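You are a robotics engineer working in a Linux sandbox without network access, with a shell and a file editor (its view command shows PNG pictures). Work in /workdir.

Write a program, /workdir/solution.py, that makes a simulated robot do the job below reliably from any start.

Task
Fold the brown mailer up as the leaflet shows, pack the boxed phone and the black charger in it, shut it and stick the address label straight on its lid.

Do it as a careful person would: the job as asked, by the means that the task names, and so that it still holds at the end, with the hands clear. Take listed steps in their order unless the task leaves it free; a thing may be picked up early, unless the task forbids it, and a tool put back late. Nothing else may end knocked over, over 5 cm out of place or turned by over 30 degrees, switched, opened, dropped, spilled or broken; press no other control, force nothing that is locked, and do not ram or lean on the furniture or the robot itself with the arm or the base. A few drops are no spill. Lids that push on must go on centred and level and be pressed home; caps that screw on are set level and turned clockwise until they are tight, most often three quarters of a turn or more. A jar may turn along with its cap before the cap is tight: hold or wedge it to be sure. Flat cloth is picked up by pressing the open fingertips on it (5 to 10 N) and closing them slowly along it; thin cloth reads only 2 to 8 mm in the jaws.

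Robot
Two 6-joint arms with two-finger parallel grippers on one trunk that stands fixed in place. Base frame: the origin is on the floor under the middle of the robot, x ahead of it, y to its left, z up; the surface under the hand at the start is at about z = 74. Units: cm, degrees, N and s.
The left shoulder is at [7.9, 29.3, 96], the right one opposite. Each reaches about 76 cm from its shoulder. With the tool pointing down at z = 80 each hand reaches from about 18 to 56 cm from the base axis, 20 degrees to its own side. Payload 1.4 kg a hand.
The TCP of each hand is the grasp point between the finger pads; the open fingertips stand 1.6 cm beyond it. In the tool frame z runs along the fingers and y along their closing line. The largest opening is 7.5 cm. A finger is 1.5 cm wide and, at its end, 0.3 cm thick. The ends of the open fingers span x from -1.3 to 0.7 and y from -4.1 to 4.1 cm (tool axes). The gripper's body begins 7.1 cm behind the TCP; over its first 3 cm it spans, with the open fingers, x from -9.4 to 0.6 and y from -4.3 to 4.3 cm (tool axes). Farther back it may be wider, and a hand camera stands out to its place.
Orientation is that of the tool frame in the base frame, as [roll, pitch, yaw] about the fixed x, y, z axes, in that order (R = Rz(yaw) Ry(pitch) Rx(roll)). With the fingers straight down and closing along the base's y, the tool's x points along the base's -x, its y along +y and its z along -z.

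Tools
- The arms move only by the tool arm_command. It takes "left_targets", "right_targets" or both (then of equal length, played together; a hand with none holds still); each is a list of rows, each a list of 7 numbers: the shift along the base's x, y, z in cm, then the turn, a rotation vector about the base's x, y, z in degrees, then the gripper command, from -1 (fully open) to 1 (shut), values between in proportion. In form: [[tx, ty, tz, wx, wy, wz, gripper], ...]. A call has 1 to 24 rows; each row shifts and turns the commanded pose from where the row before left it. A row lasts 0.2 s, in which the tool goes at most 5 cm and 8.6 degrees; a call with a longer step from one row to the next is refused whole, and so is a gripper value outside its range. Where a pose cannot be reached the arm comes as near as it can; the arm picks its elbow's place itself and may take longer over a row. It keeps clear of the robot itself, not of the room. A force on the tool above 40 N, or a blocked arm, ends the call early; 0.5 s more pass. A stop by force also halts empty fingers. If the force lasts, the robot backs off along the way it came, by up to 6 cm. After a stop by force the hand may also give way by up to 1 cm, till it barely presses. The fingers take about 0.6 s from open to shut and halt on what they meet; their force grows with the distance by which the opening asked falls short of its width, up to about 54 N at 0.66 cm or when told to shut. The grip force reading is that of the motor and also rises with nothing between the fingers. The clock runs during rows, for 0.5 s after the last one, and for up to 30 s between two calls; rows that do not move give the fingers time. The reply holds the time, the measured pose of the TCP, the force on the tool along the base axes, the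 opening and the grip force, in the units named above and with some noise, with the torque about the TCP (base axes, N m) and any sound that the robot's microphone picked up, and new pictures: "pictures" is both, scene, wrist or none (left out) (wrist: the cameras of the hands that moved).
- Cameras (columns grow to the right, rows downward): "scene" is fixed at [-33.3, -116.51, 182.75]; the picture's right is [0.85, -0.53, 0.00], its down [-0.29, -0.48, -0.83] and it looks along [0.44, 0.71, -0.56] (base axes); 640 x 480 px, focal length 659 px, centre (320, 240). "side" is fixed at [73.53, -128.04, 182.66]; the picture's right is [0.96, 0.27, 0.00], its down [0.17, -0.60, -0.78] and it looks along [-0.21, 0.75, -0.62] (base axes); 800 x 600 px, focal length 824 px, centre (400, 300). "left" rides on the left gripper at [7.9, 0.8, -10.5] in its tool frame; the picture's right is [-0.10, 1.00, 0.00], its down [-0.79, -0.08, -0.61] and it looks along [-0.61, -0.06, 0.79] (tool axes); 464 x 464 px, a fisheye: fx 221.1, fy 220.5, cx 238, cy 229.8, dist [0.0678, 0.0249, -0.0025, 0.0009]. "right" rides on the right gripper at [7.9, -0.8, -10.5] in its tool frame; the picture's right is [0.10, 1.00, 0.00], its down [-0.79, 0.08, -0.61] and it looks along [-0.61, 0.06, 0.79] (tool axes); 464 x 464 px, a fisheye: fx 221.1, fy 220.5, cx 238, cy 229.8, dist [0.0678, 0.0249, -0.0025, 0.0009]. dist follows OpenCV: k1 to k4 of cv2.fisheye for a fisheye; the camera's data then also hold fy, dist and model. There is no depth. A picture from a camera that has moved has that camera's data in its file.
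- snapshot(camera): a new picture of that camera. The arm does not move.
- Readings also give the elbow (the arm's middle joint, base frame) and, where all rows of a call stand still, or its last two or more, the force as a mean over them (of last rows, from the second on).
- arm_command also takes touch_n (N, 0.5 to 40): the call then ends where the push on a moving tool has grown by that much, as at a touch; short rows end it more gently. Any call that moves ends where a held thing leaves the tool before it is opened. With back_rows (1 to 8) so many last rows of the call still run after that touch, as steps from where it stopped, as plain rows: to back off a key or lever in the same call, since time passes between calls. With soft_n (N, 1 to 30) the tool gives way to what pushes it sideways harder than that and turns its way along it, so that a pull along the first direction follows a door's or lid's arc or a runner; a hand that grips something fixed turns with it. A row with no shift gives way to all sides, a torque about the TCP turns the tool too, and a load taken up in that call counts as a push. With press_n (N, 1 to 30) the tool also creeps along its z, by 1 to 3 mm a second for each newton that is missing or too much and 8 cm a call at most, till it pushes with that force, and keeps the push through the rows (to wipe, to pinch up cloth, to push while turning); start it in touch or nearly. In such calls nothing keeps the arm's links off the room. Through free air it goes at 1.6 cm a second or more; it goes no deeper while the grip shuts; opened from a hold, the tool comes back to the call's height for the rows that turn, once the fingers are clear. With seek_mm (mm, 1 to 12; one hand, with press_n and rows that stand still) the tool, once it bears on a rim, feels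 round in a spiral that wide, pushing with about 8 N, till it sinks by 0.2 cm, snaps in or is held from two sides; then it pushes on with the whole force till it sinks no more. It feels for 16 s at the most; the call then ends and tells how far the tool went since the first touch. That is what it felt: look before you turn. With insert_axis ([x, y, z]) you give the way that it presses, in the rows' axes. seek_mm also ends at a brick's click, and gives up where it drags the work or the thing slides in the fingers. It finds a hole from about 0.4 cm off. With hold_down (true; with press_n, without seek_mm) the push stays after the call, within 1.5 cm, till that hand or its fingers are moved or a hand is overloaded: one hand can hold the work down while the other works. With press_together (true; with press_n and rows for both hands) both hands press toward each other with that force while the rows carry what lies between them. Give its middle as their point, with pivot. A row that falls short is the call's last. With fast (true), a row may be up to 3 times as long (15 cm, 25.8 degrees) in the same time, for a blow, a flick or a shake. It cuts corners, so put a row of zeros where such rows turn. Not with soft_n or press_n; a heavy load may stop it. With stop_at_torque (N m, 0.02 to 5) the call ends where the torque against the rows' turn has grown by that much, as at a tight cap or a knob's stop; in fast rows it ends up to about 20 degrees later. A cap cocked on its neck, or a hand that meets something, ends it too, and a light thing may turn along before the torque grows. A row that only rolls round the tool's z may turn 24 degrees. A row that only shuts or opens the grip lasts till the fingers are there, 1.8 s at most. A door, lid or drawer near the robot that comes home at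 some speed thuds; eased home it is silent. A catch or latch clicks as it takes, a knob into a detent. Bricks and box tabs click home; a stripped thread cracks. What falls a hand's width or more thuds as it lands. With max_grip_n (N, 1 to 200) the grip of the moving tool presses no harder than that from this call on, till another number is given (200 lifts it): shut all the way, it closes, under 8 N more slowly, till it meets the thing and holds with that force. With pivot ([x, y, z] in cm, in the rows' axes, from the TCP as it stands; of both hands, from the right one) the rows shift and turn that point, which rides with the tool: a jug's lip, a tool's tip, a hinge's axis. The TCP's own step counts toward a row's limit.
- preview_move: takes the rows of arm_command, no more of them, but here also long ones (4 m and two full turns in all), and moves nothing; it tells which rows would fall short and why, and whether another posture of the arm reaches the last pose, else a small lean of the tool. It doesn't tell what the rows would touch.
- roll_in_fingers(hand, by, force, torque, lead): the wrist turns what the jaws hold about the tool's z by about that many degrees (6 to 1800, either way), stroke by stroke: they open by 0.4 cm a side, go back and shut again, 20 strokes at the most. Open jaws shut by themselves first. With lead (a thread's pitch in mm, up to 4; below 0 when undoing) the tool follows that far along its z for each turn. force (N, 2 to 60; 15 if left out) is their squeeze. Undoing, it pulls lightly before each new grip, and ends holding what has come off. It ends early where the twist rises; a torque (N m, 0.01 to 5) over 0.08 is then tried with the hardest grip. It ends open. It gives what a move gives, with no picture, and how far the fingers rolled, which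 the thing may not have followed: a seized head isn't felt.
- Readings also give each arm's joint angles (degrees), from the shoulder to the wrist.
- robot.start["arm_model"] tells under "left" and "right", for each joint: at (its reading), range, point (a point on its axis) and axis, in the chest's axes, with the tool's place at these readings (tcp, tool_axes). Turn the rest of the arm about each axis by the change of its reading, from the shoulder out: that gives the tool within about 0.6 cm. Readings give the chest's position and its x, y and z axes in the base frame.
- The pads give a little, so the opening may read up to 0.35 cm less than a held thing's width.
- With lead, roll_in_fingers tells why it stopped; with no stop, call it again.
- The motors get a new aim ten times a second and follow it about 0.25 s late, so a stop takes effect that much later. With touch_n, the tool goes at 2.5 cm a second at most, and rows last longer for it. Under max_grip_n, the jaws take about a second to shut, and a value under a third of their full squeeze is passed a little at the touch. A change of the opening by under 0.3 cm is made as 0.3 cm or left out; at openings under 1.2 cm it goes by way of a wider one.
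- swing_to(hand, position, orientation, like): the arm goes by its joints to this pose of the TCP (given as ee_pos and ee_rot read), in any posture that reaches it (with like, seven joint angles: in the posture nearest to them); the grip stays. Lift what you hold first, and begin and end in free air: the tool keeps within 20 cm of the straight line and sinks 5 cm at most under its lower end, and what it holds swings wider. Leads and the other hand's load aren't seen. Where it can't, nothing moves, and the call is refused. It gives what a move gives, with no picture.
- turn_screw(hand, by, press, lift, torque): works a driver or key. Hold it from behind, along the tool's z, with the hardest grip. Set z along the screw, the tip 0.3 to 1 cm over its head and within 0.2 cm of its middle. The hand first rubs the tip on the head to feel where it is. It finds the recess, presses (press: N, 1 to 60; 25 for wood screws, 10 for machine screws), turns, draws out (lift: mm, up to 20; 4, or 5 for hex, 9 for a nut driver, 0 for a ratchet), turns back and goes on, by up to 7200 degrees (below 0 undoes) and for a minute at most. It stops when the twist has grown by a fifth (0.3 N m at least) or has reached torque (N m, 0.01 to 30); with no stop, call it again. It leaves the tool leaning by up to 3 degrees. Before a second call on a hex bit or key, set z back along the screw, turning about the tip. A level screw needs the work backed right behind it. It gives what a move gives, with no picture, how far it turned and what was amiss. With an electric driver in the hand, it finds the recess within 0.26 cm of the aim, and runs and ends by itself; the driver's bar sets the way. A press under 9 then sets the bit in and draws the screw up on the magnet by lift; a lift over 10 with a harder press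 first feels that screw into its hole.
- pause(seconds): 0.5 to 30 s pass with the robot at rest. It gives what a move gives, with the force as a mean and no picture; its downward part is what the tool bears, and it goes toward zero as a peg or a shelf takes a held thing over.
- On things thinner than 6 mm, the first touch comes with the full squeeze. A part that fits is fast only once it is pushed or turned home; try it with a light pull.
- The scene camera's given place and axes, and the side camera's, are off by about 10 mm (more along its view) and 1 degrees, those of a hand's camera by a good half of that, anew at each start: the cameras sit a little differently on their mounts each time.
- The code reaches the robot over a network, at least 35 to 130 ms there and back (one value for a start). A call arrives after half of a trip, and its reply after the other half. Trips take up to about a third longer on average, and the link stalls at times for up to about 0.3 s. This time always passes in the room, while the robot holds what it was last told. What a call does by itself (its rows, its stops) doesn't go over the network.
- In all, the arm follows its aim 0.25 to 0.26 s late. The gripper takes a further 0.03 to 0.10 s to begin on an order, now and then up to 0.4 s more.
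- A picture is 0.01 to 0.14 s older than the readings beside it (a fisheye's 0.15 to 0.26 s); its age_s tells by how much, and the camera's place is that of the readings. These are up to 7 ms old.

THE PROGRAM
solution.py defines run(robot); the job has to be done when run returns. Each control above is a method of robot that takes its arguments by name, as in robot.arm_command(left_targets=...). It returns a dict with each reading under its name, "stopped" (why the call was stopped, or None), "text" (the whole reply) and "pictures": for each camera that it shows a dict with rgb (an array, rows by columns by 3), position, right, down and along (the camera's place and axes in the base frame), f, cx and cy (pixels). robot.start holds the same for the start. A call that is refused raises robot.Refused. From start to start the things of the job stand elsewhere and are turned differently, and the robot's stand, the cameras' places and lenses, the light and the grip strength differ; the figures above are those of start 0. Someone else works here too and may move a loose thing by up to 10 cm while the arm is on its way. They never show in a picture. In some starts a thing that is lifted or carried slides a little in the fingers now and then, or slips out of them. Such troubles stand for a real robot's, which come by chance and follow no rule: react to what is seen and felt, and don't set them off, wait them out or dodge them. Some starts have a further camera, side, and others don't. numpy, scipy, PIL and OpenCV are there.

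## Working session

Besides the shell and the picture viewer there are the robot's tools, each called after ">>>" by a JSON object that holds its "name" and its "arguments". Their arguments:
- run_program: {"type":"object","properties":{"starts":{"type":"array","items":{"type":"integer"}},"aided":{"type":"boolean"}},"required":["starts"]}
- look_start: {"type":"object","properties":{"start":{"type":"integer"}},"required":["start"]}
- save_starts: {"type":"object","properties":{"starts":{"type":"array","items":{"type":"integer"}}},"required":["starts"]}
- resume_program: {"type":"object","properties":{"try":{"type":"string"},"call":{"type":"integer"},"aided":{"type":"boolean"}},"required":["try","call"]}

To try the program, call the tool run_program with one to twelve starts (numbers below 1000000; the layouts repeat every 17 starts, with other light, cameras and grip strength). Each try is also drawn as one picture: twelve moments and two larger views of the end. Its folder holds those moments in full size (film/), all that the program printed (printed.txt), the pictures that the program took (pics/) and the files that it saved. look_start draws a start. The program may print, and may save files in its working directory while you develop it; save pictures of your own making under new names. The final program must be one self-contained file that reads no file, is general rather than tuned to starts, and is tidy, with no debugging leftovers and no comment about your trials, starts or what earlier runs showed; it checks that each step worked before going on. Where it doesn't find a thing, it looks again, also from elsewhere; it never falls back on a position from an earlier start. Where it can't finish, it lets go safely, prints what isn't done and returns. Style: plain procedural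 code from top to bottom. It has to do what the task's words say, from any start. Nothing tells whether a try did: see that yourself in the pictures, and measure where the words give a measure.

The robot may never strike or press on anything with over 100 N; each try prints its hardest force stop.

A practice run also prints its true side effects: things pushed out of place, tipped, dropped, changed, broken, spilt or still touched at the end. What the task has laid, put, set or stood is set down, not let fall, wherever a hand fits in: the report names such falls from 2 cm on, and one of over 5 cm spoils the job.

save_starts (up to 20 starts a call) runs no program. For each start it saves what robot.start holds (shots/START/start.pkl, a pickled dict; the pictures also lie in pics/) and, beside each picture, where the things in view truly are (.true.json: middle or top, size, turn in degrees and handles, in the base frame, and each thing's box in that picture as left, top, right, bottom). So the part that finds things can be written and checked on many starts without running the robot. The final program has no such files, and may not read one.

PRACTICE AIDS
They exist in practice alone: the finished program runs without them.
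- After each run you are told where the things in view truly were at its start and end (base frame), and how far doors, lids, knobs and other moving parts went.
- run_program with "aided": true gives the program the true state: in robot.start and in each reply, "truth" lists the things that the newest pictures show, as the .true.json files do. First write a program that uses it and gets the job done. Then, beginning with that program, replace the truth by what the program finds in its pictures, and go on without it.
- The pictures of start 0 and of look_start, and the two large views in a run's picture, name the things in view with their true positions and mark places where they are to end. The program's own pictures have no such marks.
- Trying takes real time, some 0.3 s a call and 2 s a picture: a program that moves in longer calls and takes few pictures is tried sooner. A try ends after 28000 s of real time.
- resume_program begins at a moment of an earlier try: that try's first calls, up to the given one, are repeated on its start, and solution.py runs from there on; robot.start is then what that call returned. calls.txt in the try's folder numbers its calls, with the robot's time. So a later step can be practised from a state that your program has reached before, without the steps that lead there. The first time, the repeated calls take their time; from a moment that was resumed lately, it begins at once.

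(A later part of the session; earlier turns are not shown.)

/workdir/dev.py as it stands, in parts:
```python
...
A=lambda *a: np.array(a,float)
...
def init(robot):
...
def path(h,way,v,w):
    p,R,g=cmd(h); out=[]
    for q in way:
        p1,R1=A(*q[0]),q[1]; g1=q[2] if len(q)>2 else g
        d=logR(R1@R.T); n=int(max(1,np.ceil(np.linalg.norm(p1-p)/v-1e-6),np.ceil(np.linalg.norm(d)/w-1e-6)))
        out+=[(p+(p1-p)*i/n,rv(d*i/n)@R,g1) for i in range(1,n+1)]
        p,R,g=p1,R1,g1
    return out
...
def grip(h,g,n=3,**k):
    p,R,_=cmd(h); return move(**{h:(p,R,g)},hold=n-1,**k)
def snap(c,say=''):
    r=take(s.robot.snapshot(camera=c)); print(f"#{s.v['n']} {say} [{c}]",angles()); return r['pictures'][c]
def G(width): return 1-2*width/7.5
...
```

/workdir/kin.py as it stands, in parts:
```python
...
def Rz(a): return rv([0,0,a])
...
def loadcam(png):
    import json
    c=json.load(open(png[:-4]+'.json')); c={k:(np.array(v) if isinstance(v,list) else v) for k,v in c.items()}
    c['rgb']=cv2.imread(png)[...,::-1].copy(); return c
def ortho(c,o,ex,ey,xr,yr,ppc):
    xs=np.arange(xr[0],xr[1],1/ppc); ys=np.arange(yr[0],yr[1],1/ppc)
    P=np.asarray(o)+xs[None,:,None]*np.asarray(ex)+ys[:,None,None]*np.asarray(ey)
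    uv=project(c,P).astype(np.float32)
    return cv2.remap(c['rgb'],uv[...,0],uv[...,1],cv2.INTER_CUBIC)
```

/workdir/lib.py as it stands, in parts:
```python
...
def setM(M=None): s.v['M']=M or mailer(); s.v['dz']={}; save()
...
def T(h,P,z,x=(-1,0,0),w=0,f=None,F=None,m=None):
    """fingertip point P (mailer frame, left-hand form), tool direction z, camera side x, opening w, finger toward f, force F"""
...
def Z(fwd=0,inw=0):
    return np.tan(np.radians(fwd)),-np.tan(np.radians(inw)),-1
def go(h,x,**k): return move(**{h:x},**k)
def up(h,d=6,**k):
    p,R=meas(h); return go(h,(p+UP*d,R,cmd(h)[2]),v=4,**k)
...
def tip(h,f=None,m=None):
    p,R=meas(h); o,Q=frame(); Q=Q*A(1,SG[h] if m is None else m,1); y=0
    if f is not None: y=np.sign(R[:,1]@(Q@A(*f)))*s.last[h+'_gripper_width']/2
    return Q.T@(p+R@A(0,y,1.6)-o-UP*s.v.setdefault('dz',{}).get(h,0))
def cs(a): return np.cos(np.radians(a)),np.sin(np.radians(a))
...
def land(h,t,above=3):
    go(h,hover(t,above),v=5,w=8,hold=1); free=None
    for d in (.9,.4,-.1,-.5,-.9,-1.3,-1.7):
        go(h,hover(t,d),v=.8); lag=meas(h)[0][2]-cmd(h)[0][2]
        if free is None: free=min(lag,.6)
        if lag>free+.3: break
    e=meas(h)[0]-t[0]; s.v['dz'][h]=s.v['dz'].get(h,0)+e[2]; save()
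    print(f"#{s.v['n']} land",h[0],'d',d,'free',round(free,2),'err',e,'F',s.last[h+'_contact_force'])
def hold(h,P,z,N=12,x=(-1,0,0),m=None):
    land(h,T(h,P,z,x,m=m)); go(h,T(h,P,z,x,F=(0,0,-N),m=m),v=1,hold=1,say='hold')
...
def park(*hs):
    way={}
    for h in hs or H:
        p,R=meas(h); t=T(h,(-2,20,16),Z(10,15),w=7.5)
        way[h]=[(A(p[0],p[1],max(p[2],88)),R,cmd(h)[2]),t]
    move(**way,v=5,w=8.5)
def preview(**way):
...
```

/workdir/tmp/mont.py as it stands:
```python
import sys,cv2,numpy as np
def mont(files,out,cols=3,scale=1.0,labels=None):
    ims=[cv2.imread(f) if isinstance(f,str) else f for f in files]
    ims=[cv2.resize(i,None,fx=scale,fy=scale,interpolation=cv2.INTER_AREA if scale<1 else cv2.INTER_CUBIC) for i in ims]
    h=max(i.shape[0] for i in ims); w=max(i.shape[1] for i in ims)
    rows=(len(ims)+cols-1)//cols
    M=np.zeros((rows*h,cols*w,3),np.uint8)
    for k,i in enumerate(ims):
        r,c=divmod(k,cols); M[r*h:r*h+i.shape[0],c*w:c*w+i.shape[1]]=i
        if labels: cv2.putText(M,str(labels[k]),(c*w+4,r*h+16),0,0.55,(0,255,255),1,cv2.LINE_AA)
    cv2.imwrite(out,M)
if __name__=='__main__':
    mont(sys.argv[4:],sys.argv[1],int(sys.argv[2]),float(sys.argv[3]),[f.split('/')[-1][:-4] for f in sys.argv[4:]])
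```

```bash
cd /workdir; ls; cat lib.py; cat dev.py
```

```text
__pycache__
dev.py
kin.py
lib.py
pics
resume_from
runs
shots
solution.py
start0
tmp
from dev import *
SG={'left':1,'right':-1}; OT={'left':'right','right':'left'}
UP=A(0,0,1); K=A(70,70,80,13,11,11)
def frame(): return s.v['M']
def setM(M=None): s.v['M']=M or mailer(); s.v['dz']={}; save()
def look(say='',cam='side'):
    snap(cam,say); setM()
def qof(h): return np.array(s.last[h+'_joint angles'])[[0,1,3,4,5,6]]
def T(h,P,z,x=(-1,0,0),w=0,f=None,F=None,m=None):
    """fingertip point P (mailer frame, left-hand form), tool direction z, camera side x, opening w, finger toward f, force F"""
    o,Q=frame(); Q=Q*A(1,SG[h] if m is None else m,1)
    R=tool(Q@A(*z),Q@A(*x)); y=0
    if f is not None: y=np.sign(R[:,1]@(Q@A(*f)))*w/2
    r=R@A(0,y,1.6); p=o+Q@A(*P)-r+UP*s.v.setdefault('dz',{}).get(h,0)
    q,e=s.arm[h].ik(p,R,qof(h))
    if e>.2: print('!! unreachable',h,A(*P),round(e,1),q.round(0))
    if F is not None:
        F=Q@A(*F); J=s.arm[h].jac(q); d=J@((J.T@np.r_[F,np.cross(r,F)])/100/K)
        p=p+d[:3]; R=rv(np.degrees(d[3:]))@R
    return p,R,G(w)
def Z(fwd=0,inw=0):
    return np.tan(np.radians(fwd)),-np.tan(np.radians(inw)),-1
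def go(h,x,**k): return move(**{h:x},**k)
def up(h,d=6,**k):
    p,R=meas(h); return go(h,(p+UP*d,R,cmd(h)[2]),v=4,**k)
def hover(t,d): return (t[0]+UP*d,)+tuple(t[1:])
def tip(h,f=None,m=None):
    p,R=meas(h); o,Q=frame(); Q=Q*A(1,SG[h] if m is None else m,1); y=0
    if f is not None: y=np.sign(R[:,1]@(Q@A(*f)))*s.last[h+'_gripper_width']/2
    return Q.T@(p+R@A(0,y,1.6)-o-UP*s.v.setdefault('dz',{}).get(h,0))
def cs(a): return np.cos(np.radians(a)),np.sin(np.radians(a))
def drag(goal):
    look('drag'); o,Q=frame(); y0=logR(Q)[2]; P=(-1,13,0.3); z=Z(12,0)
    move(**{h:hover(T(h,P,z),3) for h in H},v=5,w=8,hold=1)
    move(**{h:T(h,P,z,F=(0,0,-6)) for h in H},v=1,hold=1)
    way={h:[] for h in H}
    for k in np.linspace(0,1,5)[1:]:
        setM((o+(goal-o)*k,Rz(y0*(1-k))))
        for h in H: way[h].append(T(h,P,z,F=(0,0,-6)))
    move(**way,v=2,hold=1)
    for it in range(3):
        e={h:(T(h,P,z)[0]-meas(h)[0])*A(1,1,0) for h in H}; print(e)
        if max(np.linalg.norm(x) for x in e.values())<.4: break
        move(**{h:(cmd(h)[0]+e[h],)+tuple(cmd(h)[1:]) for h in H},v=1,hold=1)
    move(**{h:[T(h,P,z,F=(0,0,-6)),hover(T(h,P,z),4)] for h in H},v=2)
    look('after')
def land(h,t,above=3):
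    go(h,hover(t,above),v=5,w=8,hold=1); free=None
    for d in (.9,.4,-.1,-.5,-.9,-1.3,-1.7):
        go(h,hover(t,d),v=.8); lag=meas(h)[0][2]-cmd(h)[0][2]
        if free is None: free=min(lag,.6)
        if lag>free+.3: break
    e=meas(h)[0]-t[0]; s.v['dz'][h]=s.v['dz'].get(h,0)+e[2]; save()
    print(f"#{s.v['n']} land",h[0],'d',d,'free',round(free,2),'err',e,'F',s.last[h+'_contact_force'])
def hold(h,P,z,N=12,x=(-1,0,0),m=None):
    land(h,T(h,P,z,x,m=m)); go(h,T(h,P,z,x,F=(0,0,-N),m=m),v=1,hold=1,say='hold')
O=(0,1,0); I=(0,-1,0); FR=(-1,0,0); BK=(1,0,0)
def park(*hs):
    way={}
    for h in hs or H:
        p,R=meas(h); t=T(h,(-2,20,16),Z(10,15),w=7.5)
        way[h]=[(A(p[0],p[1],max(p[2],88)),R,cmd(h)[2]),t]
    move(**way,v=5,w=8.5)
def preview(**way):
    n=max(map(len,way.values())); a={}
    for h in way:
        p,R,g=cmd(h); rows=[]
        for p1,R1,g1 in way[h]+[way[h][-1]]*(n-len(way[h])):
            rows.append([*map(float,p1-p),*map(float,logR(R1@R.T)),float(g1)]); p,R=p1,R1
        a[h+'_targets']=rows
    r=s.robot.preview_move(**a); s.v['n']+=1
    m=re.findall(r'row (\d+): ([^;]*);',r['text'])
    return (int(m[0][0]),m[0][1][-16:]) if m else None
import sys,os,pickle,glob,re
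sys.path.insert(0,'/workdir')
from kin import *
np.set_printoptions(precision=2,suppress=True,linewidth=200)
A=lambda *a: np.array(a,float)
H=('left','right')
class S: pass
s=S()
def init(robot):
    s.robot=robot; s.r=robot.start; s.log={}; s.truth={}
    t=robot.start['time']
    if t>0:
        src=open('/workdir/resume_from').read().strip()
        s.log=pickle.load(open(glob.glob(f'/workdir/runs/{src}*/state.pkl')[0],'rb'))
        k=min(s.log,key=lambda x:abs(x-t)); s.v=pickle.loads(s.log[k]); s.log={a:b for a,b in s.log.items() if a<=k}
        print('resumed',t,k)
    else:
        st=robot.start
        s.v={'cmd':{h:[A(*st[h+'_ee_pos']),eul(st[h+'_ee_rot']),-1.] for h in H},'model':st['arm_model'],'n':0}
    s.arm={h:Arm(s.v['model'][h]) for h in H}
    take(robot.start,0)
def take(r,n=1):
    s.r=r; s.v['n']+=n
    s.v.setdefault('truth',{})
    for t in r.get('truth') or []: s.v['truth'][t['name'].replace('brown mailer ','')]=t
    if 'time' in r:
        s.last=r; save()
    return r
def save():
    s.log[s.last['time']]=pickle.dumps(s.v); pickle.dump(s.log,open('state.pkl','wb'))
def meas(h): return A(*s.last[h+'_ee_pos']),eul(s.last[h+'_ee_rot'])
def cmd(h): return s.v['cmd'][h]
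def mailer():
    t=s.v['truth']['brown mailer']; return A(*t['centre'][:2],74.0),Rz(t['yaw']+90)
def angles():
    ab=lambda n:''.join(w[0] for w in n.replace('brown mailer ','').split())
    out={}
    for t in s.r.get('truth') or []:
        if 'now' in t: out[ab(t['name'])]=round(t['now'])
        elif t['name']=='brown mailer': out['M']=(*t['centre'],t['yaw'],t['tilt'])
    return ' '.join(f'{k}={v}' for k,v in sorted(out.items()))
def path(h,way,v,w):
    p,R,g=cmd(h); out=[]
    for q in way:
        p1,R1=A(*q[0]),q[1]; g1=q[2] if len(q)>2 else g
        d=logR(R1@R.T); n=int(max(1,np.ceil(np.linalg.norm(p1-p)/v-1e-6),np.ceil(np.linalg.norm(d)/w-1e-6)))
        out+=[(p+(p1-p)*i/n,rv(d*i/n)@R,g1) for i in range(1,n+1)]
        p,R,g=p1,R1,g1
    return out
def move(left=None,right=None,v=3.,w=7.,hold=0,say=None,**k):
    P={h:path(h,x if isinstance(x,list) else [x],v,w) for h,x in (('left',left),('right',right)) if x is not None}
    n=max(len(x) for x in P.values())+hold
    for h in P: P[h]+= [P[h][-1]]*(n-len(P[h]))
    pic=k.pop('pictures',None)
    for i in range(0,n,24):
        a={}
        for h in P:
            p,R,g=cmd(h); rows=[]
            for p1,R1,g1 in P[h][i:i+24]:
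                rows.append([*map(float,p1-p),*map(float,logR(R1@R.T)),float(g1)]); p,R,g=p1,R1,g1
            a[h+'_targets']=rows; s.v['cmd'][h]=[p,R,g]
        if pic and i+24>=n: a['pictures']=pic
        r=take(s.robot.arm_command(**a,**k))
        odd={x:r[x] for x in r if not re.match(r'(left|right)_(ee_|contact_f|torque|gripper_w|grip_f|joint a|elbow|mean f)|(left|right) joints allow|stops so|time|chest|stopped|text|pictures|truth',x)}
        for x in odd: print('ODD',x[:24],str(odd[x])[:110])
        if r['stopped']:
            print('STOP',r['stopped'])
            for h in P: s.v['cmd'][h][:2]=meas(h)
            save(); break
    if say is not None:
        for h in P: report(h,say)
    return r
def report(h,say=''):
    r=s.last; p,R=meas(h)
    print(f"#{s.v['n']} {say} {h[0]} lag",p-cmd(h)[0],logR(R@cmd(h)[1].T).round(0),'F',A(*r[h+'_contact_force']).round(0),'w',r[h+'_gripper_width'],r.get('sound',''))
def grip(h,g,n=3,**k):
    p,R,_=cmd(h); return move(**{h:(p,R,g)},hold=n-1,**k)
def snap(c,say=''):
    r=take(s.robot.snapshot(camera=c)); print(f"#{s.v['n']} {say} [{c}]",angles()); return r['pictures'][c]
def G(width): return 1-2*width/7.5
def tool(z,x):
    z=A(*z);z/=np.linalg.norm(z);x=A(*x);x-=z*(x@z);x/=np.linalg.norm(x); return np.array([x,np.cross(z,x),z]).T
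def at(P,R,pt=(0,0,1.6)): return A(*P)-R@A(*pt)
```

```bash
cd /workdir; cat kin.py; cat tmp/s014.py; cat solution.py; cat tmp/v.py; ls tries 2>/dev/null | tail -30
```

```text
import numpy as np, cv2
from scipy.spatial.transform import Rotation as Rot
def rv(w): return Rot.from_rotvec(np.asarray(w,float),degrees=True).as_matrix()
def Rx(a): return rv([a,0,0])
def Ry(a): return rv([0,a,0])
def Rz(a): return rv([0,0,a])
def logR(R): return Rot.from_matrix(R).as_rotvec(degrees=True)
def eul(e): return Rot.from_euler('xyz',e,degrees=True).as_matrix()
DOWN=np.diag([-1.,1,-1])
class Arm:
    def __init__(s,m,chest=(0,0,96)):
        k=[0,1,3,4,5,6]
        s.at=np.array(m['at'])[k]; s.rng=np.array(m['range'])[k]; s.pt=np.array(m['point'])[k]+chest
        s.ax=np.array(m['axis'])[k]; s.ax/=np.linalg.norm(s.ax,axis=1)[:,None]
        s.tcp=np.array(m['tcp'])+chest; s.R=Rot.from_matrix(np.array(m['tool_axes']).T).as_matrix()
    def fk(s,q):
        R=np.eye(3);t=np.zeros(3);P=[];A=[]
        for i in range(6):
            P.append(R@s.pt[i]+t);A.append(R@s.ax[i])
            Q=cv2.Rodrigues(s.ax[i]*np.radians(q[i]-s.at[i]))[0]
            t=t+R@(s.pt[i]-Q@s.pt[i]);R=R@Q
        return R@s.tcp+t,R@s.R,np.array(P),np.array(A)
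    def jac(s,q):
        p,R,P,A=s.fk(q); return np.vstack([np.cross(A,p-P).T,A.T])
    def ik(s,p,R,q=None,it=60):
        q=np.array(s.at if q is None else q,float)
        for _ in range(it):
            p0,R0,P,A=s.fk(q)
            e=np.r_[p-p0,15*cv2.Rodrigues(R@R0.T)[0].ravel()]
            if np.linalg.norm(e)<0.01: break
            J=np.vstack([np.cross(A,p0-P).T,15*A.T])
            d=np.degrees(np.linalg.solve(J.T@J+0.5*np.eye(6),J.T@e))
            q=np.clip(q+d*min(1,20/np.abs(d).max()),s.rng[:,0],s.rng[:,1])
        return q,np.linalg.norm(e)
    def margin(s,q): return np.minimum(q-s.rng[:,0],s.rng[:,1]-q).min()
def camR(c): return np.array([c['right'],c['down'],c['along']],float)
def project(c,P):
    X=(np.asarray(P,float)-c['position'])@camR(c).T
    if 'dist' in c:
        r=np.hypot(X[...,0],X[...,1])+1e-9; t=np.arctan2(r,X[...,2]); k=c['dist']
        s=t*(1+k[0]*t**2+k[1]*t**4+k[2]*t**6+k[3]*t**8)/r
        return np.stack([c['cx']+c['f']*s*X[...,0],c['cy']+c['fy']*s*X[...,1]],-1)
    return np.stack([c['cx']+c['f']*X[...,0]/X[...,2],c['cy']+c['f']*X[...,1]/X[...,2]],-1)
def rays(c,uv):
    uv=np.asarray(uv,float); x=(uv[...,0]-c['cx'])/c['f']; y=(uv[...,1]-c['cy'])/c.get('fy',c['f'])
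    if 'dist' in c:
        d=np.hypot(x,y)+1e-9; t=d.copy(); k=c['dist']
        for _ in range(12): t=d/(1+k[0]*t**2+k[1]*t**4+k[2]*t**6+k[3]*t**8)
        X=np.stack([np.sin(t)*x/d,np.sin(t)*y/d,np.cos(t)],-1)
    else:
        X=np.stack([x,y,np.ones_like(x)],-1); X/=np.linalg.norm(X,axis=-1,keepdims=True)
    return X@camR(c)
def onplane(c,uv,z):
    r=rays(c,uv); return c['position']+r*((z-c['position'][2])/r[...,2])[...,None]
def loadcam(png):
    import json
    c=json.load(open(png[:-4]+'.json')); c={k:(np.array(v) if isinstance(v,list) else v) for k,v in c.items()}
    c['rgb']=cv2.imread(png)[...,::-1].copy(); return c
def ortho(c,o,ex,ey,xr,yr,ppc):
    xs=np.arange(xr[0],xr[1],1/ppc); ys=np.arange(yr[0],yr[1],1/ppc)
    P=np.asarray(o)+xs[None,:,None]*np.asarray(ex)+ys[:,None,None]*np.asarray(ey)
    uv=project(c,P).astype(np.float32)
    return cv2.remap(c['rgb'],uv[...,0],uv[...,1],cv2.INTER_CUBIC)
import sys; sys.path.insert(0,'/workdir')
from lib import *
O=(0,1,0); I=(0,-1,0)
def ear(h,F,amax):
    hold(OT[h],(8,6,.3),Z(15,10))
    E=lambda r,z,a,F=None,w=5:T(h,(7.8,9.53+r,z),Z(12,a),w=w,f=O,F=F)
    go(h,hover(E(6.3,0,15),3),v=5,w=8,hold=1); go(h,E(6.3,0,15,(0,0,-4)),v=1,hold=1,say='down')
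    go(h,E(5.07,0,15,(0,-F,-3)),v=1,hold=1,say='push'); print(tip(h,O))
    way=[]
    for a in np.linspace(0,amax,5)[1:]:
        c,n=cs(a); way.append(E(5.07*c,5.07*n+.7,15-a*.4,(0,-F*c,-F*n*.7)))
    go(h,way,v=5,w=8.5,say='lift'); print(tip(h,O)); snap('side','lifted')
    go(h,[E(7,5,25),E(6.3,1,25)],v=3); snap('side','rest')
    way=[E(6.3,0,25,(0,0,-3)),E(4,0,25,(0,-3,-2)),E(3.3,1.2,25,(0,-2,0))]
    for a in range(40,161,20):
        c,n=cs(a); way.append(E(3.6*c,3.6*n+.3,25-a*.06,(0,-1.5*n,1.5*c)))
    way.append(E(-3.6,.6,15,(0,0,-8)))
    go(h,way,v=1.5,hold=1,say='over'); print(tip(h,O)); snap('side','flat')
    go(h,[E(-1,6,15),E(2,9,15)]); up(OT[h],8); look('done')
def run(robot):
    init(robot)
    drag(A(36,4,74))
    ear('left',8,45)
    ear('right',8,60)
import sys; sys.path.insert(0,'/workdir')
from lib import *
def back(h):
    hold(OT[h],(-1,3,.3),Z(25,20),N=10)
    def E(a,lean,F=None,w=0,dl=0):
        c,n=cs(a); hh,l=3.4,2.7+dl
        return T(h,(5.42+hh*c-l*n,9.53,.15+hh*n+l*c),Z(lean,0),w=w,F=F)
    go(h,hover(E(0,12,w=4),6),v=5,w=8); go(h,E(0,12,w=4),hold=1)
    grip(h,1,n=5,max_grip_n=15,say='grip'); look()
    for a in (10,20,35,50,65,80,92,100):
        go(h,E(a,12+a*.36),hold=2,say=f'{a}',pictures='wrist'); t=s.v['truth']
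        print('     ',tip(h),s.last[h+'_mean force'],s.last[h+'_torque'],t['back wall']['now'],t['right back ear']['now'],t['brown mailer']['centre'],t['brown mailer']['tilt'])
    snap('side')
    grip(h,G(4),n=4); snap('side','released')
def run(robot):
    init(robot); park()
    back('right')
# usage: v.py run cam cols scale [from to] [crop x0 y0 x1 y1]
import glob,cv2,sys,os
sys.path.insert(0,'/workdir/tmp')
from mont import mont
a=sys.argv
d=glob.glob(f'/workdir/runs/{a[1]}*')[0]
fs=sorted((f for c in a[2].split(',') for f in glob.glob(f'{d}/pics/*{c}.png')),key=lambda f:int(os.path.basename(f).split('_')[0]))
fs=[f for f in fs if not os.path.basename(f).startswith('000')]
if len(a)>6: fs=fs[int(a[5]):int(a[6])]
ims=[]
for f in fs:
    i=cv2.imread(f)
    if i.shape[0]==464: i=i[::-1,::-1].copy()
    if len(a)>7: x0,y0,x1,y1=map(int,a[7:11]); i=i[y0:y1,x0:x1]
    ims.append(i)
print(len(fs)); mont(ims,'/workdir/tmp/a.png',int(a[3]),float(a[4]),[os.path.basename(f)[:-4] for f in fs])
```

View /workdir/start0/pics/000_side.png

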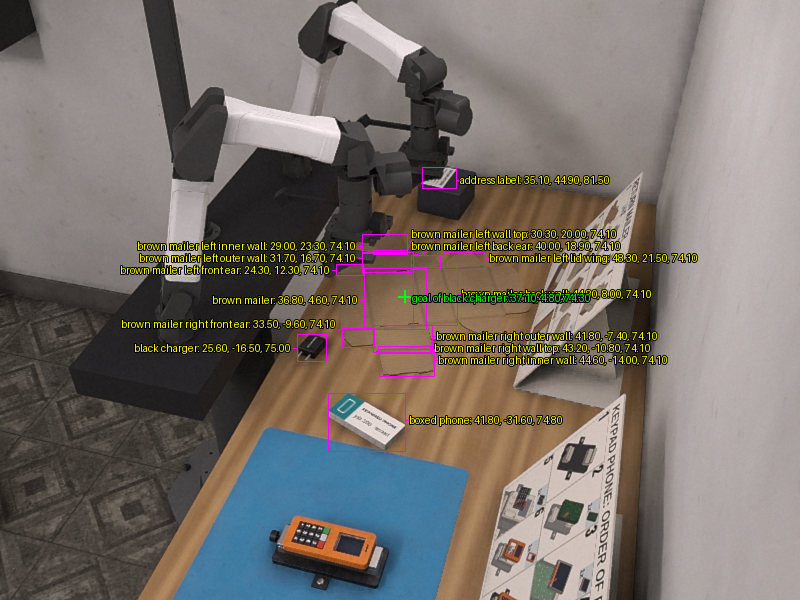

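```bash
cd /workdir; ls shots/0/pics; python -c "
import json
t=json.load(open([f for f in __import__('glob').glob('shots/0/pics/*side*.true.json')][0]))
for x in (t if isinstance(t,list) else t.values()):
    print(str(x)[:330])
" | head -24; ls runs; ls runs/014_start0; ls runs/014_start0/pics | head -40
```

```text
000_left.json
000_left.png
000_left.true.json
000_right.json
000_right.png
000_right.true.json
000_scene.json
000_scene.png
000_scene.true.json
000_side.json
000_side.png
000_side.true.json
0.0
[{'name': 'brown mailer', 'centre': [36.8, 4.6, 74.1], 'size': [19.6, 10.8, 0.3], 'yaw': -67.0, 'tilt': 0, 'foot_top_z': [74.0, 74.3], 'box': [364, 268, 426, 329]}, {'name': 'boxed phone', 'centre': [41.8, -31.6, 74.8], 'size': [13.2, 5.8, 1.7], 'yaw': -22.0, 'tilt': 0, 'foot_top_z': [74.0, 75.7], 'box': [328, 393, 405, 451]}, {
002_start0
003_start0
004_start0
005_start0
006_start0
007_start0
008_start0
009_start0
010_start0
011_start0
012_start0
013_start0
014_start0
015_start0
016_start0
017_start0
018_start0
019_start0
020_start0
021_start0
022_start0
023_start0
calls.txt
film
film.png
pics
printed.txt
solution.py
state.pkl
000_left.json
000_left.png
000_right.json
000_right.png
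000_scene.json
000_scene.png
000_side.json
000_side.png
001_side.json
001_side.png
009_side.json
009_side.png
018_side.json
018_side.png
021_side.json
021_side.png
023_side.json
023_side.png
027_side.json
027_side.png
036_side.json
036_side.png
038_side.json
038_side.png
041_side.json
041_side.png
044_side.json
044_side.png
```

```bash
cd /workdir; python - <<'E'
from kin import *
import glob
ims=[]
for st,cam in ((0,'left'),(0,'right')):
    c=loadcam(glob.glob(f'shots/{st}/pics/*{cam}.png')[0])
    Q=Rz(23); o=np.array([36.8,4.6,74.3])
    ims.append(ortho(c,o,-Q[:,1],-Q[:,0],(-26,26),(-30,14),11))
im=np.hstack(ims); im=np.clip((im.astype(float)-40)*1.6,0,255).astype(np.uint8)
cv2.imwrite('tmp/a.png',im[...,::-1])
E
```

```text
(no output)
```

View /workdir/tmp/a.png

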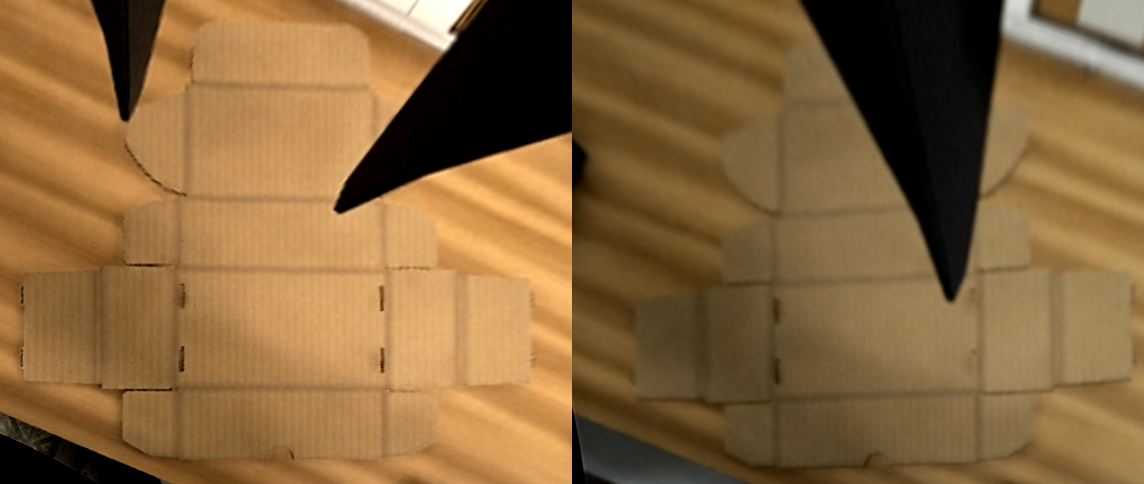

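```bash
cd /workdir; python -c "
import json
t=json.load(open('shots/0/pics/000_side.true.json'))
for k,v in t.items():
  if isinstance(v,list):
    for x in v:
      x.pop('box',None); print(str(x).replace('brown mailer ','').replace(' ','')[:330])
" | head -24
```

```text
{'name':'brownmailer','centre':[36.8,4.6,74.1],'size':[19.6,10.8,0.3],'yaw':-67.0,'tilt':0,'foot_top_z':[74.0,74.3]}
{'name':'boxedphone','centre':[41.8,-31.6,74.8],'size':[13.2,5.8,1.7],'yaw':-22.0,'tilt':0,'foot_top_z':[74.0,75.7]}
{'name':'inside','top':[37.1,4.8,74.3],'size':[15.2,8.1],'yaw':-67.0}
{'name':'blackcharger','centre':[25.6,-16.5,75.0],'size':[6.6,3.8,2.1],'yaw':-101.0,'tilt':0,'foot_top_z':[74.0,76.1]}
{'name':'addresslabel','centre':[35.1,44.9,81.5],'size':[9.6,9.2,0.0],'yaw':-98.0,'tilt':0,'foot_top_z':[81.4,81.6]}
{'name':'leftouterwall','centre':[31.7,16.7,74.1],'moves':'turns','axis':[0.92,0.39,0.0],'pivot':[33.0,13.7,74.1],'now':-0.0,'shut_open':[90.0,0.0]}
{'name':'rightfrontear','centre':[33.5,-9.6,74.1],'handles':[[34.6,-11.1,74.1]],'moves':'turns','axis':[-0.92,-0.39,0.0],'pivot':[32.4,-7.5,74.1],'now':-0.0,'shut_open':[90.0,0.0]}
{'name':'leftbackear','centre':[40.0,18.9,74.1],'handles':[[39.0,20.4,74.1]],'moves':'turns','axis':[0.92,0.39,0.0],'pivot':[41.2,16.8,74.1],'now':0.0,'shut_open':[90.0,0.0]}
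{'name':'leftwalltop','centre':[30.3,20.0,74.1],'moves':'turns','axis':[0.92,0.39,0.0],'pivot':[30.5,19.7,74.1],'now':0.0,'shut_open':[90.0,0.0]}
{'name':'leftinnerwall','centre':[29.0,23.3,74.1],'handles':[[28.0,25.5,74.1]],'moves':'turns','axis':[0.92,0.39,0.0],'pivot':[30.2,20.3,74.1],'now':0.0,'shut_open':[90.0,0.0]}
{'name':'leftfrontear','centre':[24.3,12.3,74.1],'handles':[[24.0,14.1,74.1]],'moves':'turns','axis':[0.92,0.39,0.0],'pivot':[25.1,10.0,74.1],'now':-0.0,'shut_open':[90.0,0.0]}
{'name':'backwall','centre':[44.8,8.0,74.1],'moves':'turns','axis':[0.39,-0.92,0.0],'pivot':[41.8,6.7,74.1],'now':-0.0,'shut_open':[90.0,0.0]}
{'name':'rightouterwall','centre':[41.8,-7.4,74.1],'moves':'turns','axis':[-0.92,-0.39,0.0],'pivot':[40.6,-4.4,74.1],'now':-0.0,'shut_open':[90.0,0.0]}
{'name':'rightwalltop','centre':[43.2,-10.8,74.1],'moves':'turns','axis':[-0.92,-0.39,0.0],'pivot':[43.1,-10.4,74.1],'now':0.0,'shut_open':[90.0,0.0]}
{'name':'leftlidwing','centre':[48.3,21.5,74.1],'handles':[[48.3,24.1,74.1]],'moves':'turns','axis':[0.92,0.39,0.0],'pivot':[49.1,19.2,74.1],'now':0.0,'shut_open':[90.0,0.0]}
{'name':'rightinnerwall','centre':[44.6,-14.0,74.1],'handles':[[45.5,-16.2,74.1]],'moves':'turns','axis':[-0.92,-0.39,0.0],'pivot':[43.3,-11.0,74.1],'now':0.0,'shut_open':[90.0,0.0]}
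```

```bash
cd /workdir
cat > solution.py <<'E'
import sys; sys.path.insert(0,'/workdir')
from lib import *
def front_start(h):
    hold(OT[h],(-1.5,4,.3),Z(10,25),N=11)
    F=8
    E=lambda r,z,a,F=None,w=5,fw=12:T(h,(-8.6,9.53+r,z),Z(fw,a),w=w,f=O,F=F)
    land(h,E(6.5,0,15)); go(h,E(6.5,0,15,(0,0,-4)),v=1,hold=1,say='down')
    go(h,[E(5.07,0,15,(0,-2,-4)),E(5.07,0,15,(0,-F,-3))],v=1,hold=1,say='push'); print(tip(h,O))
    way=[]
    for a in np.linspace(0,50,5)[1:]:
        c,n=cs(a); way.append(E(5.07*c,5.07*n+.7,15-a*.4,(0,-F*c,-F*n*.7)))
    go(h,way,v=5,w=8.5,say='lift'); print(tip(h,O)); snap('side','lifted')
    go(h,[E(7,5,25),E(6.3,1,25)],v=3); snap('side','rest')
    way=[E(6.3,0,25,(0,0,-3)),E(4,0,25,(0,-3,-2)),E(3.3,1.0,25,(0,-2,0))]
    for a,r in ((40,3.3),(60,2.8),(75,2.4)):
        c,n=cs(a); way.append(E(r*c+.15,r*n+.15,25-a*.13,(0,-1.5*n,1.5*c),fw=20))
    go(h,way,v=1.5,hold=1,say='up'); print(tip(h,O)); snap('side','ear up')
    c,n=cs(75)
    def W(a,w=0,f=None):
        Q=Ry(a); P=A(-5.42,0,.15)+Q@A(-3.6,9.53+2.2*c,2.2*n)
        return T(h,P,Q@A(*Z(20,15)),x=Q@A(-1,0,0),w=w,f=f)
    go(h,[W(0,w,O) for w in (4,3,2,1)],hold=1,max_grip_n=25); go(h,W(0),hold=4,say='pinch'); snap('side')
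    for a in (15,30,45):
        go(h,W(a),hold=1,say=f'{a}'); snap('side')
    grip(h,G(4),n=3,max_grip_n=200); up(h,6); snap('side','released')
def run(robot):
    init(robot); park()
    front_start('left')
E
echo 014 > resume_from
```

```text
(no output)
```

>>> {"name": "resume_program", "arguments": {"try": "014_start0", "call": 36, "aided": true}}

```text
start 0: the program ran to its end; ended at 84 s after 31 calls; force stops 0; side effects: parcel is still touched; picture: runs/024_start0/film.png
truly, at the start (base frame, cm): brown mailer middle [36.8, 4.6, 74.1], turned -67.0 degrees; boxed phone middle [41.8, -31.6, 74.8], turned -22.0 degrees; brown mailer inside top [37.1, 4.8, 74.3], turned -67.0 degrees; black charger middle [25.6, -16.5, 75.0], turned -101.0 degrees; address label middle [35.1, 44.9, 81.5], turned -98.0 degrees; brown mailer left outer wall middle [31.7, 16.7, 74.1], turned to -0.0 degrees (shut 90.0, open 0.0); brown mailer right front ear middle [33.5, -9.6, 74.1], turned to -0.0 degrees (shut 90.0, open 0.0); brown mailer left back ear middle [40.0, 18.9, 74.1], turned to 0.0 degrees (shut 90.0, open 0.0); brown mailer left wall top middle [30.3, 20.0, 74.1], turned to 0.0 degrees (shut 90.0, open 0.0); brown mailer left inner wall middle [29.0, 23.3, 74.1], turned to 0.0 degrees (shut 90.0, open 0.0); brown mailer left front ear middle [24.3, 12.3, 74.1], turned to -0.0 degrees (shut 90.0, open 0.0); brown mailer back wall middle [44.8, 8.0, 74.1], turned to -0.0 degrees (shut 90.0, open 0.0); brown mailer right outer wall middle [41.8, -7.4, 74.1], turned to -0.0 degrees (shut 90.0, open 0.0); brown mailer right wall top middle [43.2, -10.8, 74.1], turned to 0.0 degrees (shut 90.0, open 0.0); brown mailer left lid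 wing middle [48.3, 21.5, 74.1], turned to 0.0 degrees (shut 90.0, open 0.0); brown mailer right inner wall middle [44.6, -14.0, 74.1], turned to 0.0 degrees (shut 90.0, open 0.0)
truly, at the end (base frame, cm): brown mailer middle [36.8, 4.1, 74.1], turned -84.0 degrees; boxed phone middle [41.8, -31.6, 74.8], turned -22.0 degrees; brown mailer inside top [37.2, 4.2, 74.3], turned -84.0 degrees; black charger middle [25.6, -16.5, 75.0], turned -101.0 degrees; address label middle [35.1, 44.9, 81.5], turned -98.0 degrees; brown mailer right outer wall middle [38.3, -8.9, 74.2], turned to 0.0 degrees (shut 90.0, open 0.0); brown mailer front wall middle [28.3, 3.2, 74.2], turned to 0.1 degrees (shut 90.0, open 0.0); brown mailer right front ear middle [29.7, -8.6, 74.2], turned to 0.0 degrees (shut 90.0, open 0.0); brown mailer right back ear middle [46.3, -4.3, 76.5], turned to 91.8 degrees (shut 90.0, open 0.0); brown mailer back wall middle [45.4, 5.1, 74.1], turned to 0.0 degrees (shut 90.0, open 0.0); brown mailer right wall top middle [38.7, -12.4, 74.2], turned to 0.4 degrees (shut 90.0, open 0.0); brown mailer left front ear middle [27.0, 15.0, 74.2], turned to 0.1 degrees (shut 90.0, open 0.0); brown mailer right inner wall middle [39.1, -16.0, 74.2], turned to -0.0 degrees (shut 90.0, open 0.0); brown mailer left outer wall middle [35.3, 17.1, 74.1], turned to 0.0 degrees (shut 90.0, open 0.0); brown mailer left wall top middle [34.9, 20.7, 74.2], turned to 0.3 degrees (shut 90.0, open 0.0); brown mailer left back ear middle [44.2, 14.5, 76.5], turned to 91.3 degrees (shut 90.0, open 0.0)
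truly, parts that move: brown mailer left outer wall turns from 90 (shut) to 0 (open) degrees: -0 at the start, -0 to -0 on the way, 0 at the end; brown mailer right front ear turns from 90 (shut) to 0 (open) degrees: -0 at the start, -0 to -0 on the way, 0 at the end; brown mailer left back ear turns from 90 (shut) to 0 (open) degrees: 0 at the start, 0 to 91.3 on the way, 91.3 at the end; brown mailer left wall top turns from 90 (shut) to 0 (open) degrees: 0 at the start, 0 to 0.4 on the way, 0.3 at the end; brown mailer left inner wall turns from 90 (shut) to 0 (open) degrees: 0 at the start, 0 to 0 on the way, -0 at the end; brown mailer left front ear turns from 90 (shut) to 0 (open) degrees: -0 at the start, -0 to 0.1 on the way, 0.1 at the end; brown mailer back wall turns from 90 (shut) to 0 (open) degrees: -0 at the start, -0 to -0 on the way, 0 at the end; brown mailer right outer wall turns from 90 (shut) to 0 (open) degrees: -0 at the start, -0 to -0 on the way, 0 at the end
resumed 50.9 50.8
#44 land r d -1.3 free 0.58 err [ 0.36  0.23 -0.08] F [-0.6, -0.9, 4.7]
#45 hold r lag [2.32 3.   3.64] [ 8. -4.  0.] F [ 0. -1. 11.] w 0.0 
ODD left hand out of reach,  row 3 (row 3: the arm would meet the robot's body; short by 0.7 cm and 0.0 degrees)
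#47 land l d 0.9 free 0.6 err [ 0.14 -0.29  2.11] F [0.7, 0.5, 1.1]
#48 down l lag [-0.05 -0.2   0.89] [-0.  0. -0.] F [ 1.  0. -0.] w 4.99 
#49 push l lag [-0.2   0.15  0.84] [ 1.  0. -0.] F [-0.  1. -1.] w 4.99 
[-7.78 11.17  1.76]
#50 lift l lag [-0.04 -0.05  1.08] [-0. -0. -0.] F [-1.  2.  0.] w 4.99 
[-8.11  9.68  5.28]
#51 lifted [side] M=(36.8, 4.1, 74.1, -84.0, 0) bw=0 fw=0 lbe=91 lfe=0 low=0 lwt=0 rbe=92 rfe=0 riw=0 row=0 rwt=0
#53 rest [side] M=(36.8, 4.1, 74.1, -84.0, 0) bw=0 fw=0 lfe=0 liw=0 low=0 lwt=0 rbe=92 rfe=0 riw=0 row=0 rwt=0
#54 up l lag [-0.1  -0.01  1.02] [-0. -0. -0.] F [-1.  1. -1.] w 4.99 
[-8.34  9.31  3.87]
#55 ear up [side] M=(36.8, 4.1, 74.1, -84.0, 0) bw=0 fw=0 lbe=91 lfe=0 low=0 lwt=0 rbe=92 rfe=0 riw=0 row=0 rwt=0
#57 pinch l lag [-0.03 -0.14  0.92] [0. 0. 0.] F [ 2. -0.  0.] w 0.0 
#58  [side] M=(36.8, 4.1, 74.1, -84.0, 0) bw=0 fw=0 lfe=0 liw=0 low=0 lwt=0 rbe=92 rfe=0 riw=0 row=0 rwt=0
#59 15 l lag [-0.03 -0.12  0.98] [ 0. -0. -0.] F [-0.  0.  1.] w 0.0 
#60  [side] M=(36.8, 4.1, 74.1, -84.0, 0) bw=0 fw=0 lfe=0 liw=0 low=0 lwt=0 rbe=92 rfe=0 riw=0 row=0 rwt=0
#61 30 l lag [-0.03 -0.06  1.03] [ 1. -1.  0.] F [-2.  1. -1.] w 0.0 
#62  [side] M=(36.8, 4.1, 74.1, -84.0, 0) bw=0 fw=0 lfe=0 liw=0 low=0 lwt=0 rbe=92 rfe=0 riw=0 row=0 rwt=0
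#63 45 l lag [-0.07 -0.18  1.07] [ 1. -1. -0.] F [-1.  1.  1.] w 0.0 
#64  [side] M=(36.8, 4.1, 74.1, -84.0, 0) bw=0 fw=0 lfe=0 liw=0 low=0 lwt=0 rbe=92 rfe=0 riw=0 row=0 rwt=0
#67 released [side] M=(36.8, 4.1, 74.1, -84.0, 0) bw=0 fw=0 lbe=91 lfe=0 low=0 lwt=0 rbe=92 rfe=0 riw=0 row=0 rwt=0
```

```bash
cd /workdir; cat > solution.py <<'E'
import sys; sys.path.insert(0,'/workdir')
from lib import *
def run(robot):
    init(robot); setM((A(0,0,74),np.eye(3)))
    go('right',T('right',(30,45,25),Z(0,0)),v=5,w=8)
    go('left',T('left',(38,15,10),Z(0,0)),v=5,w=8)
    out=[]
    import io,contextlib
    for cam,xx in (('def',(-1,0,0)),('out',(0,1,0)),('in',(0,-1,0))):
      for fw,inw in ((0,0),(12,15),(25,15),(-15,15),(25,0),(0,35),(40,0)):
        row=[]
        for y in (-5,3,10,16,22,30):
            with contextlib.redirect_stdout(io.StringIO()):
                way=[T('left',(x,y,0),Z(fw,inw),x=xx) for x in np.arange(37,13.9,-1)]
            r=preview(left=way)
            row.append(f"{38-r[0]}{r[1][-4:]}" if r else '<14')
        print(cam,fw,inw,row)
E
```

```text
(no output)
```

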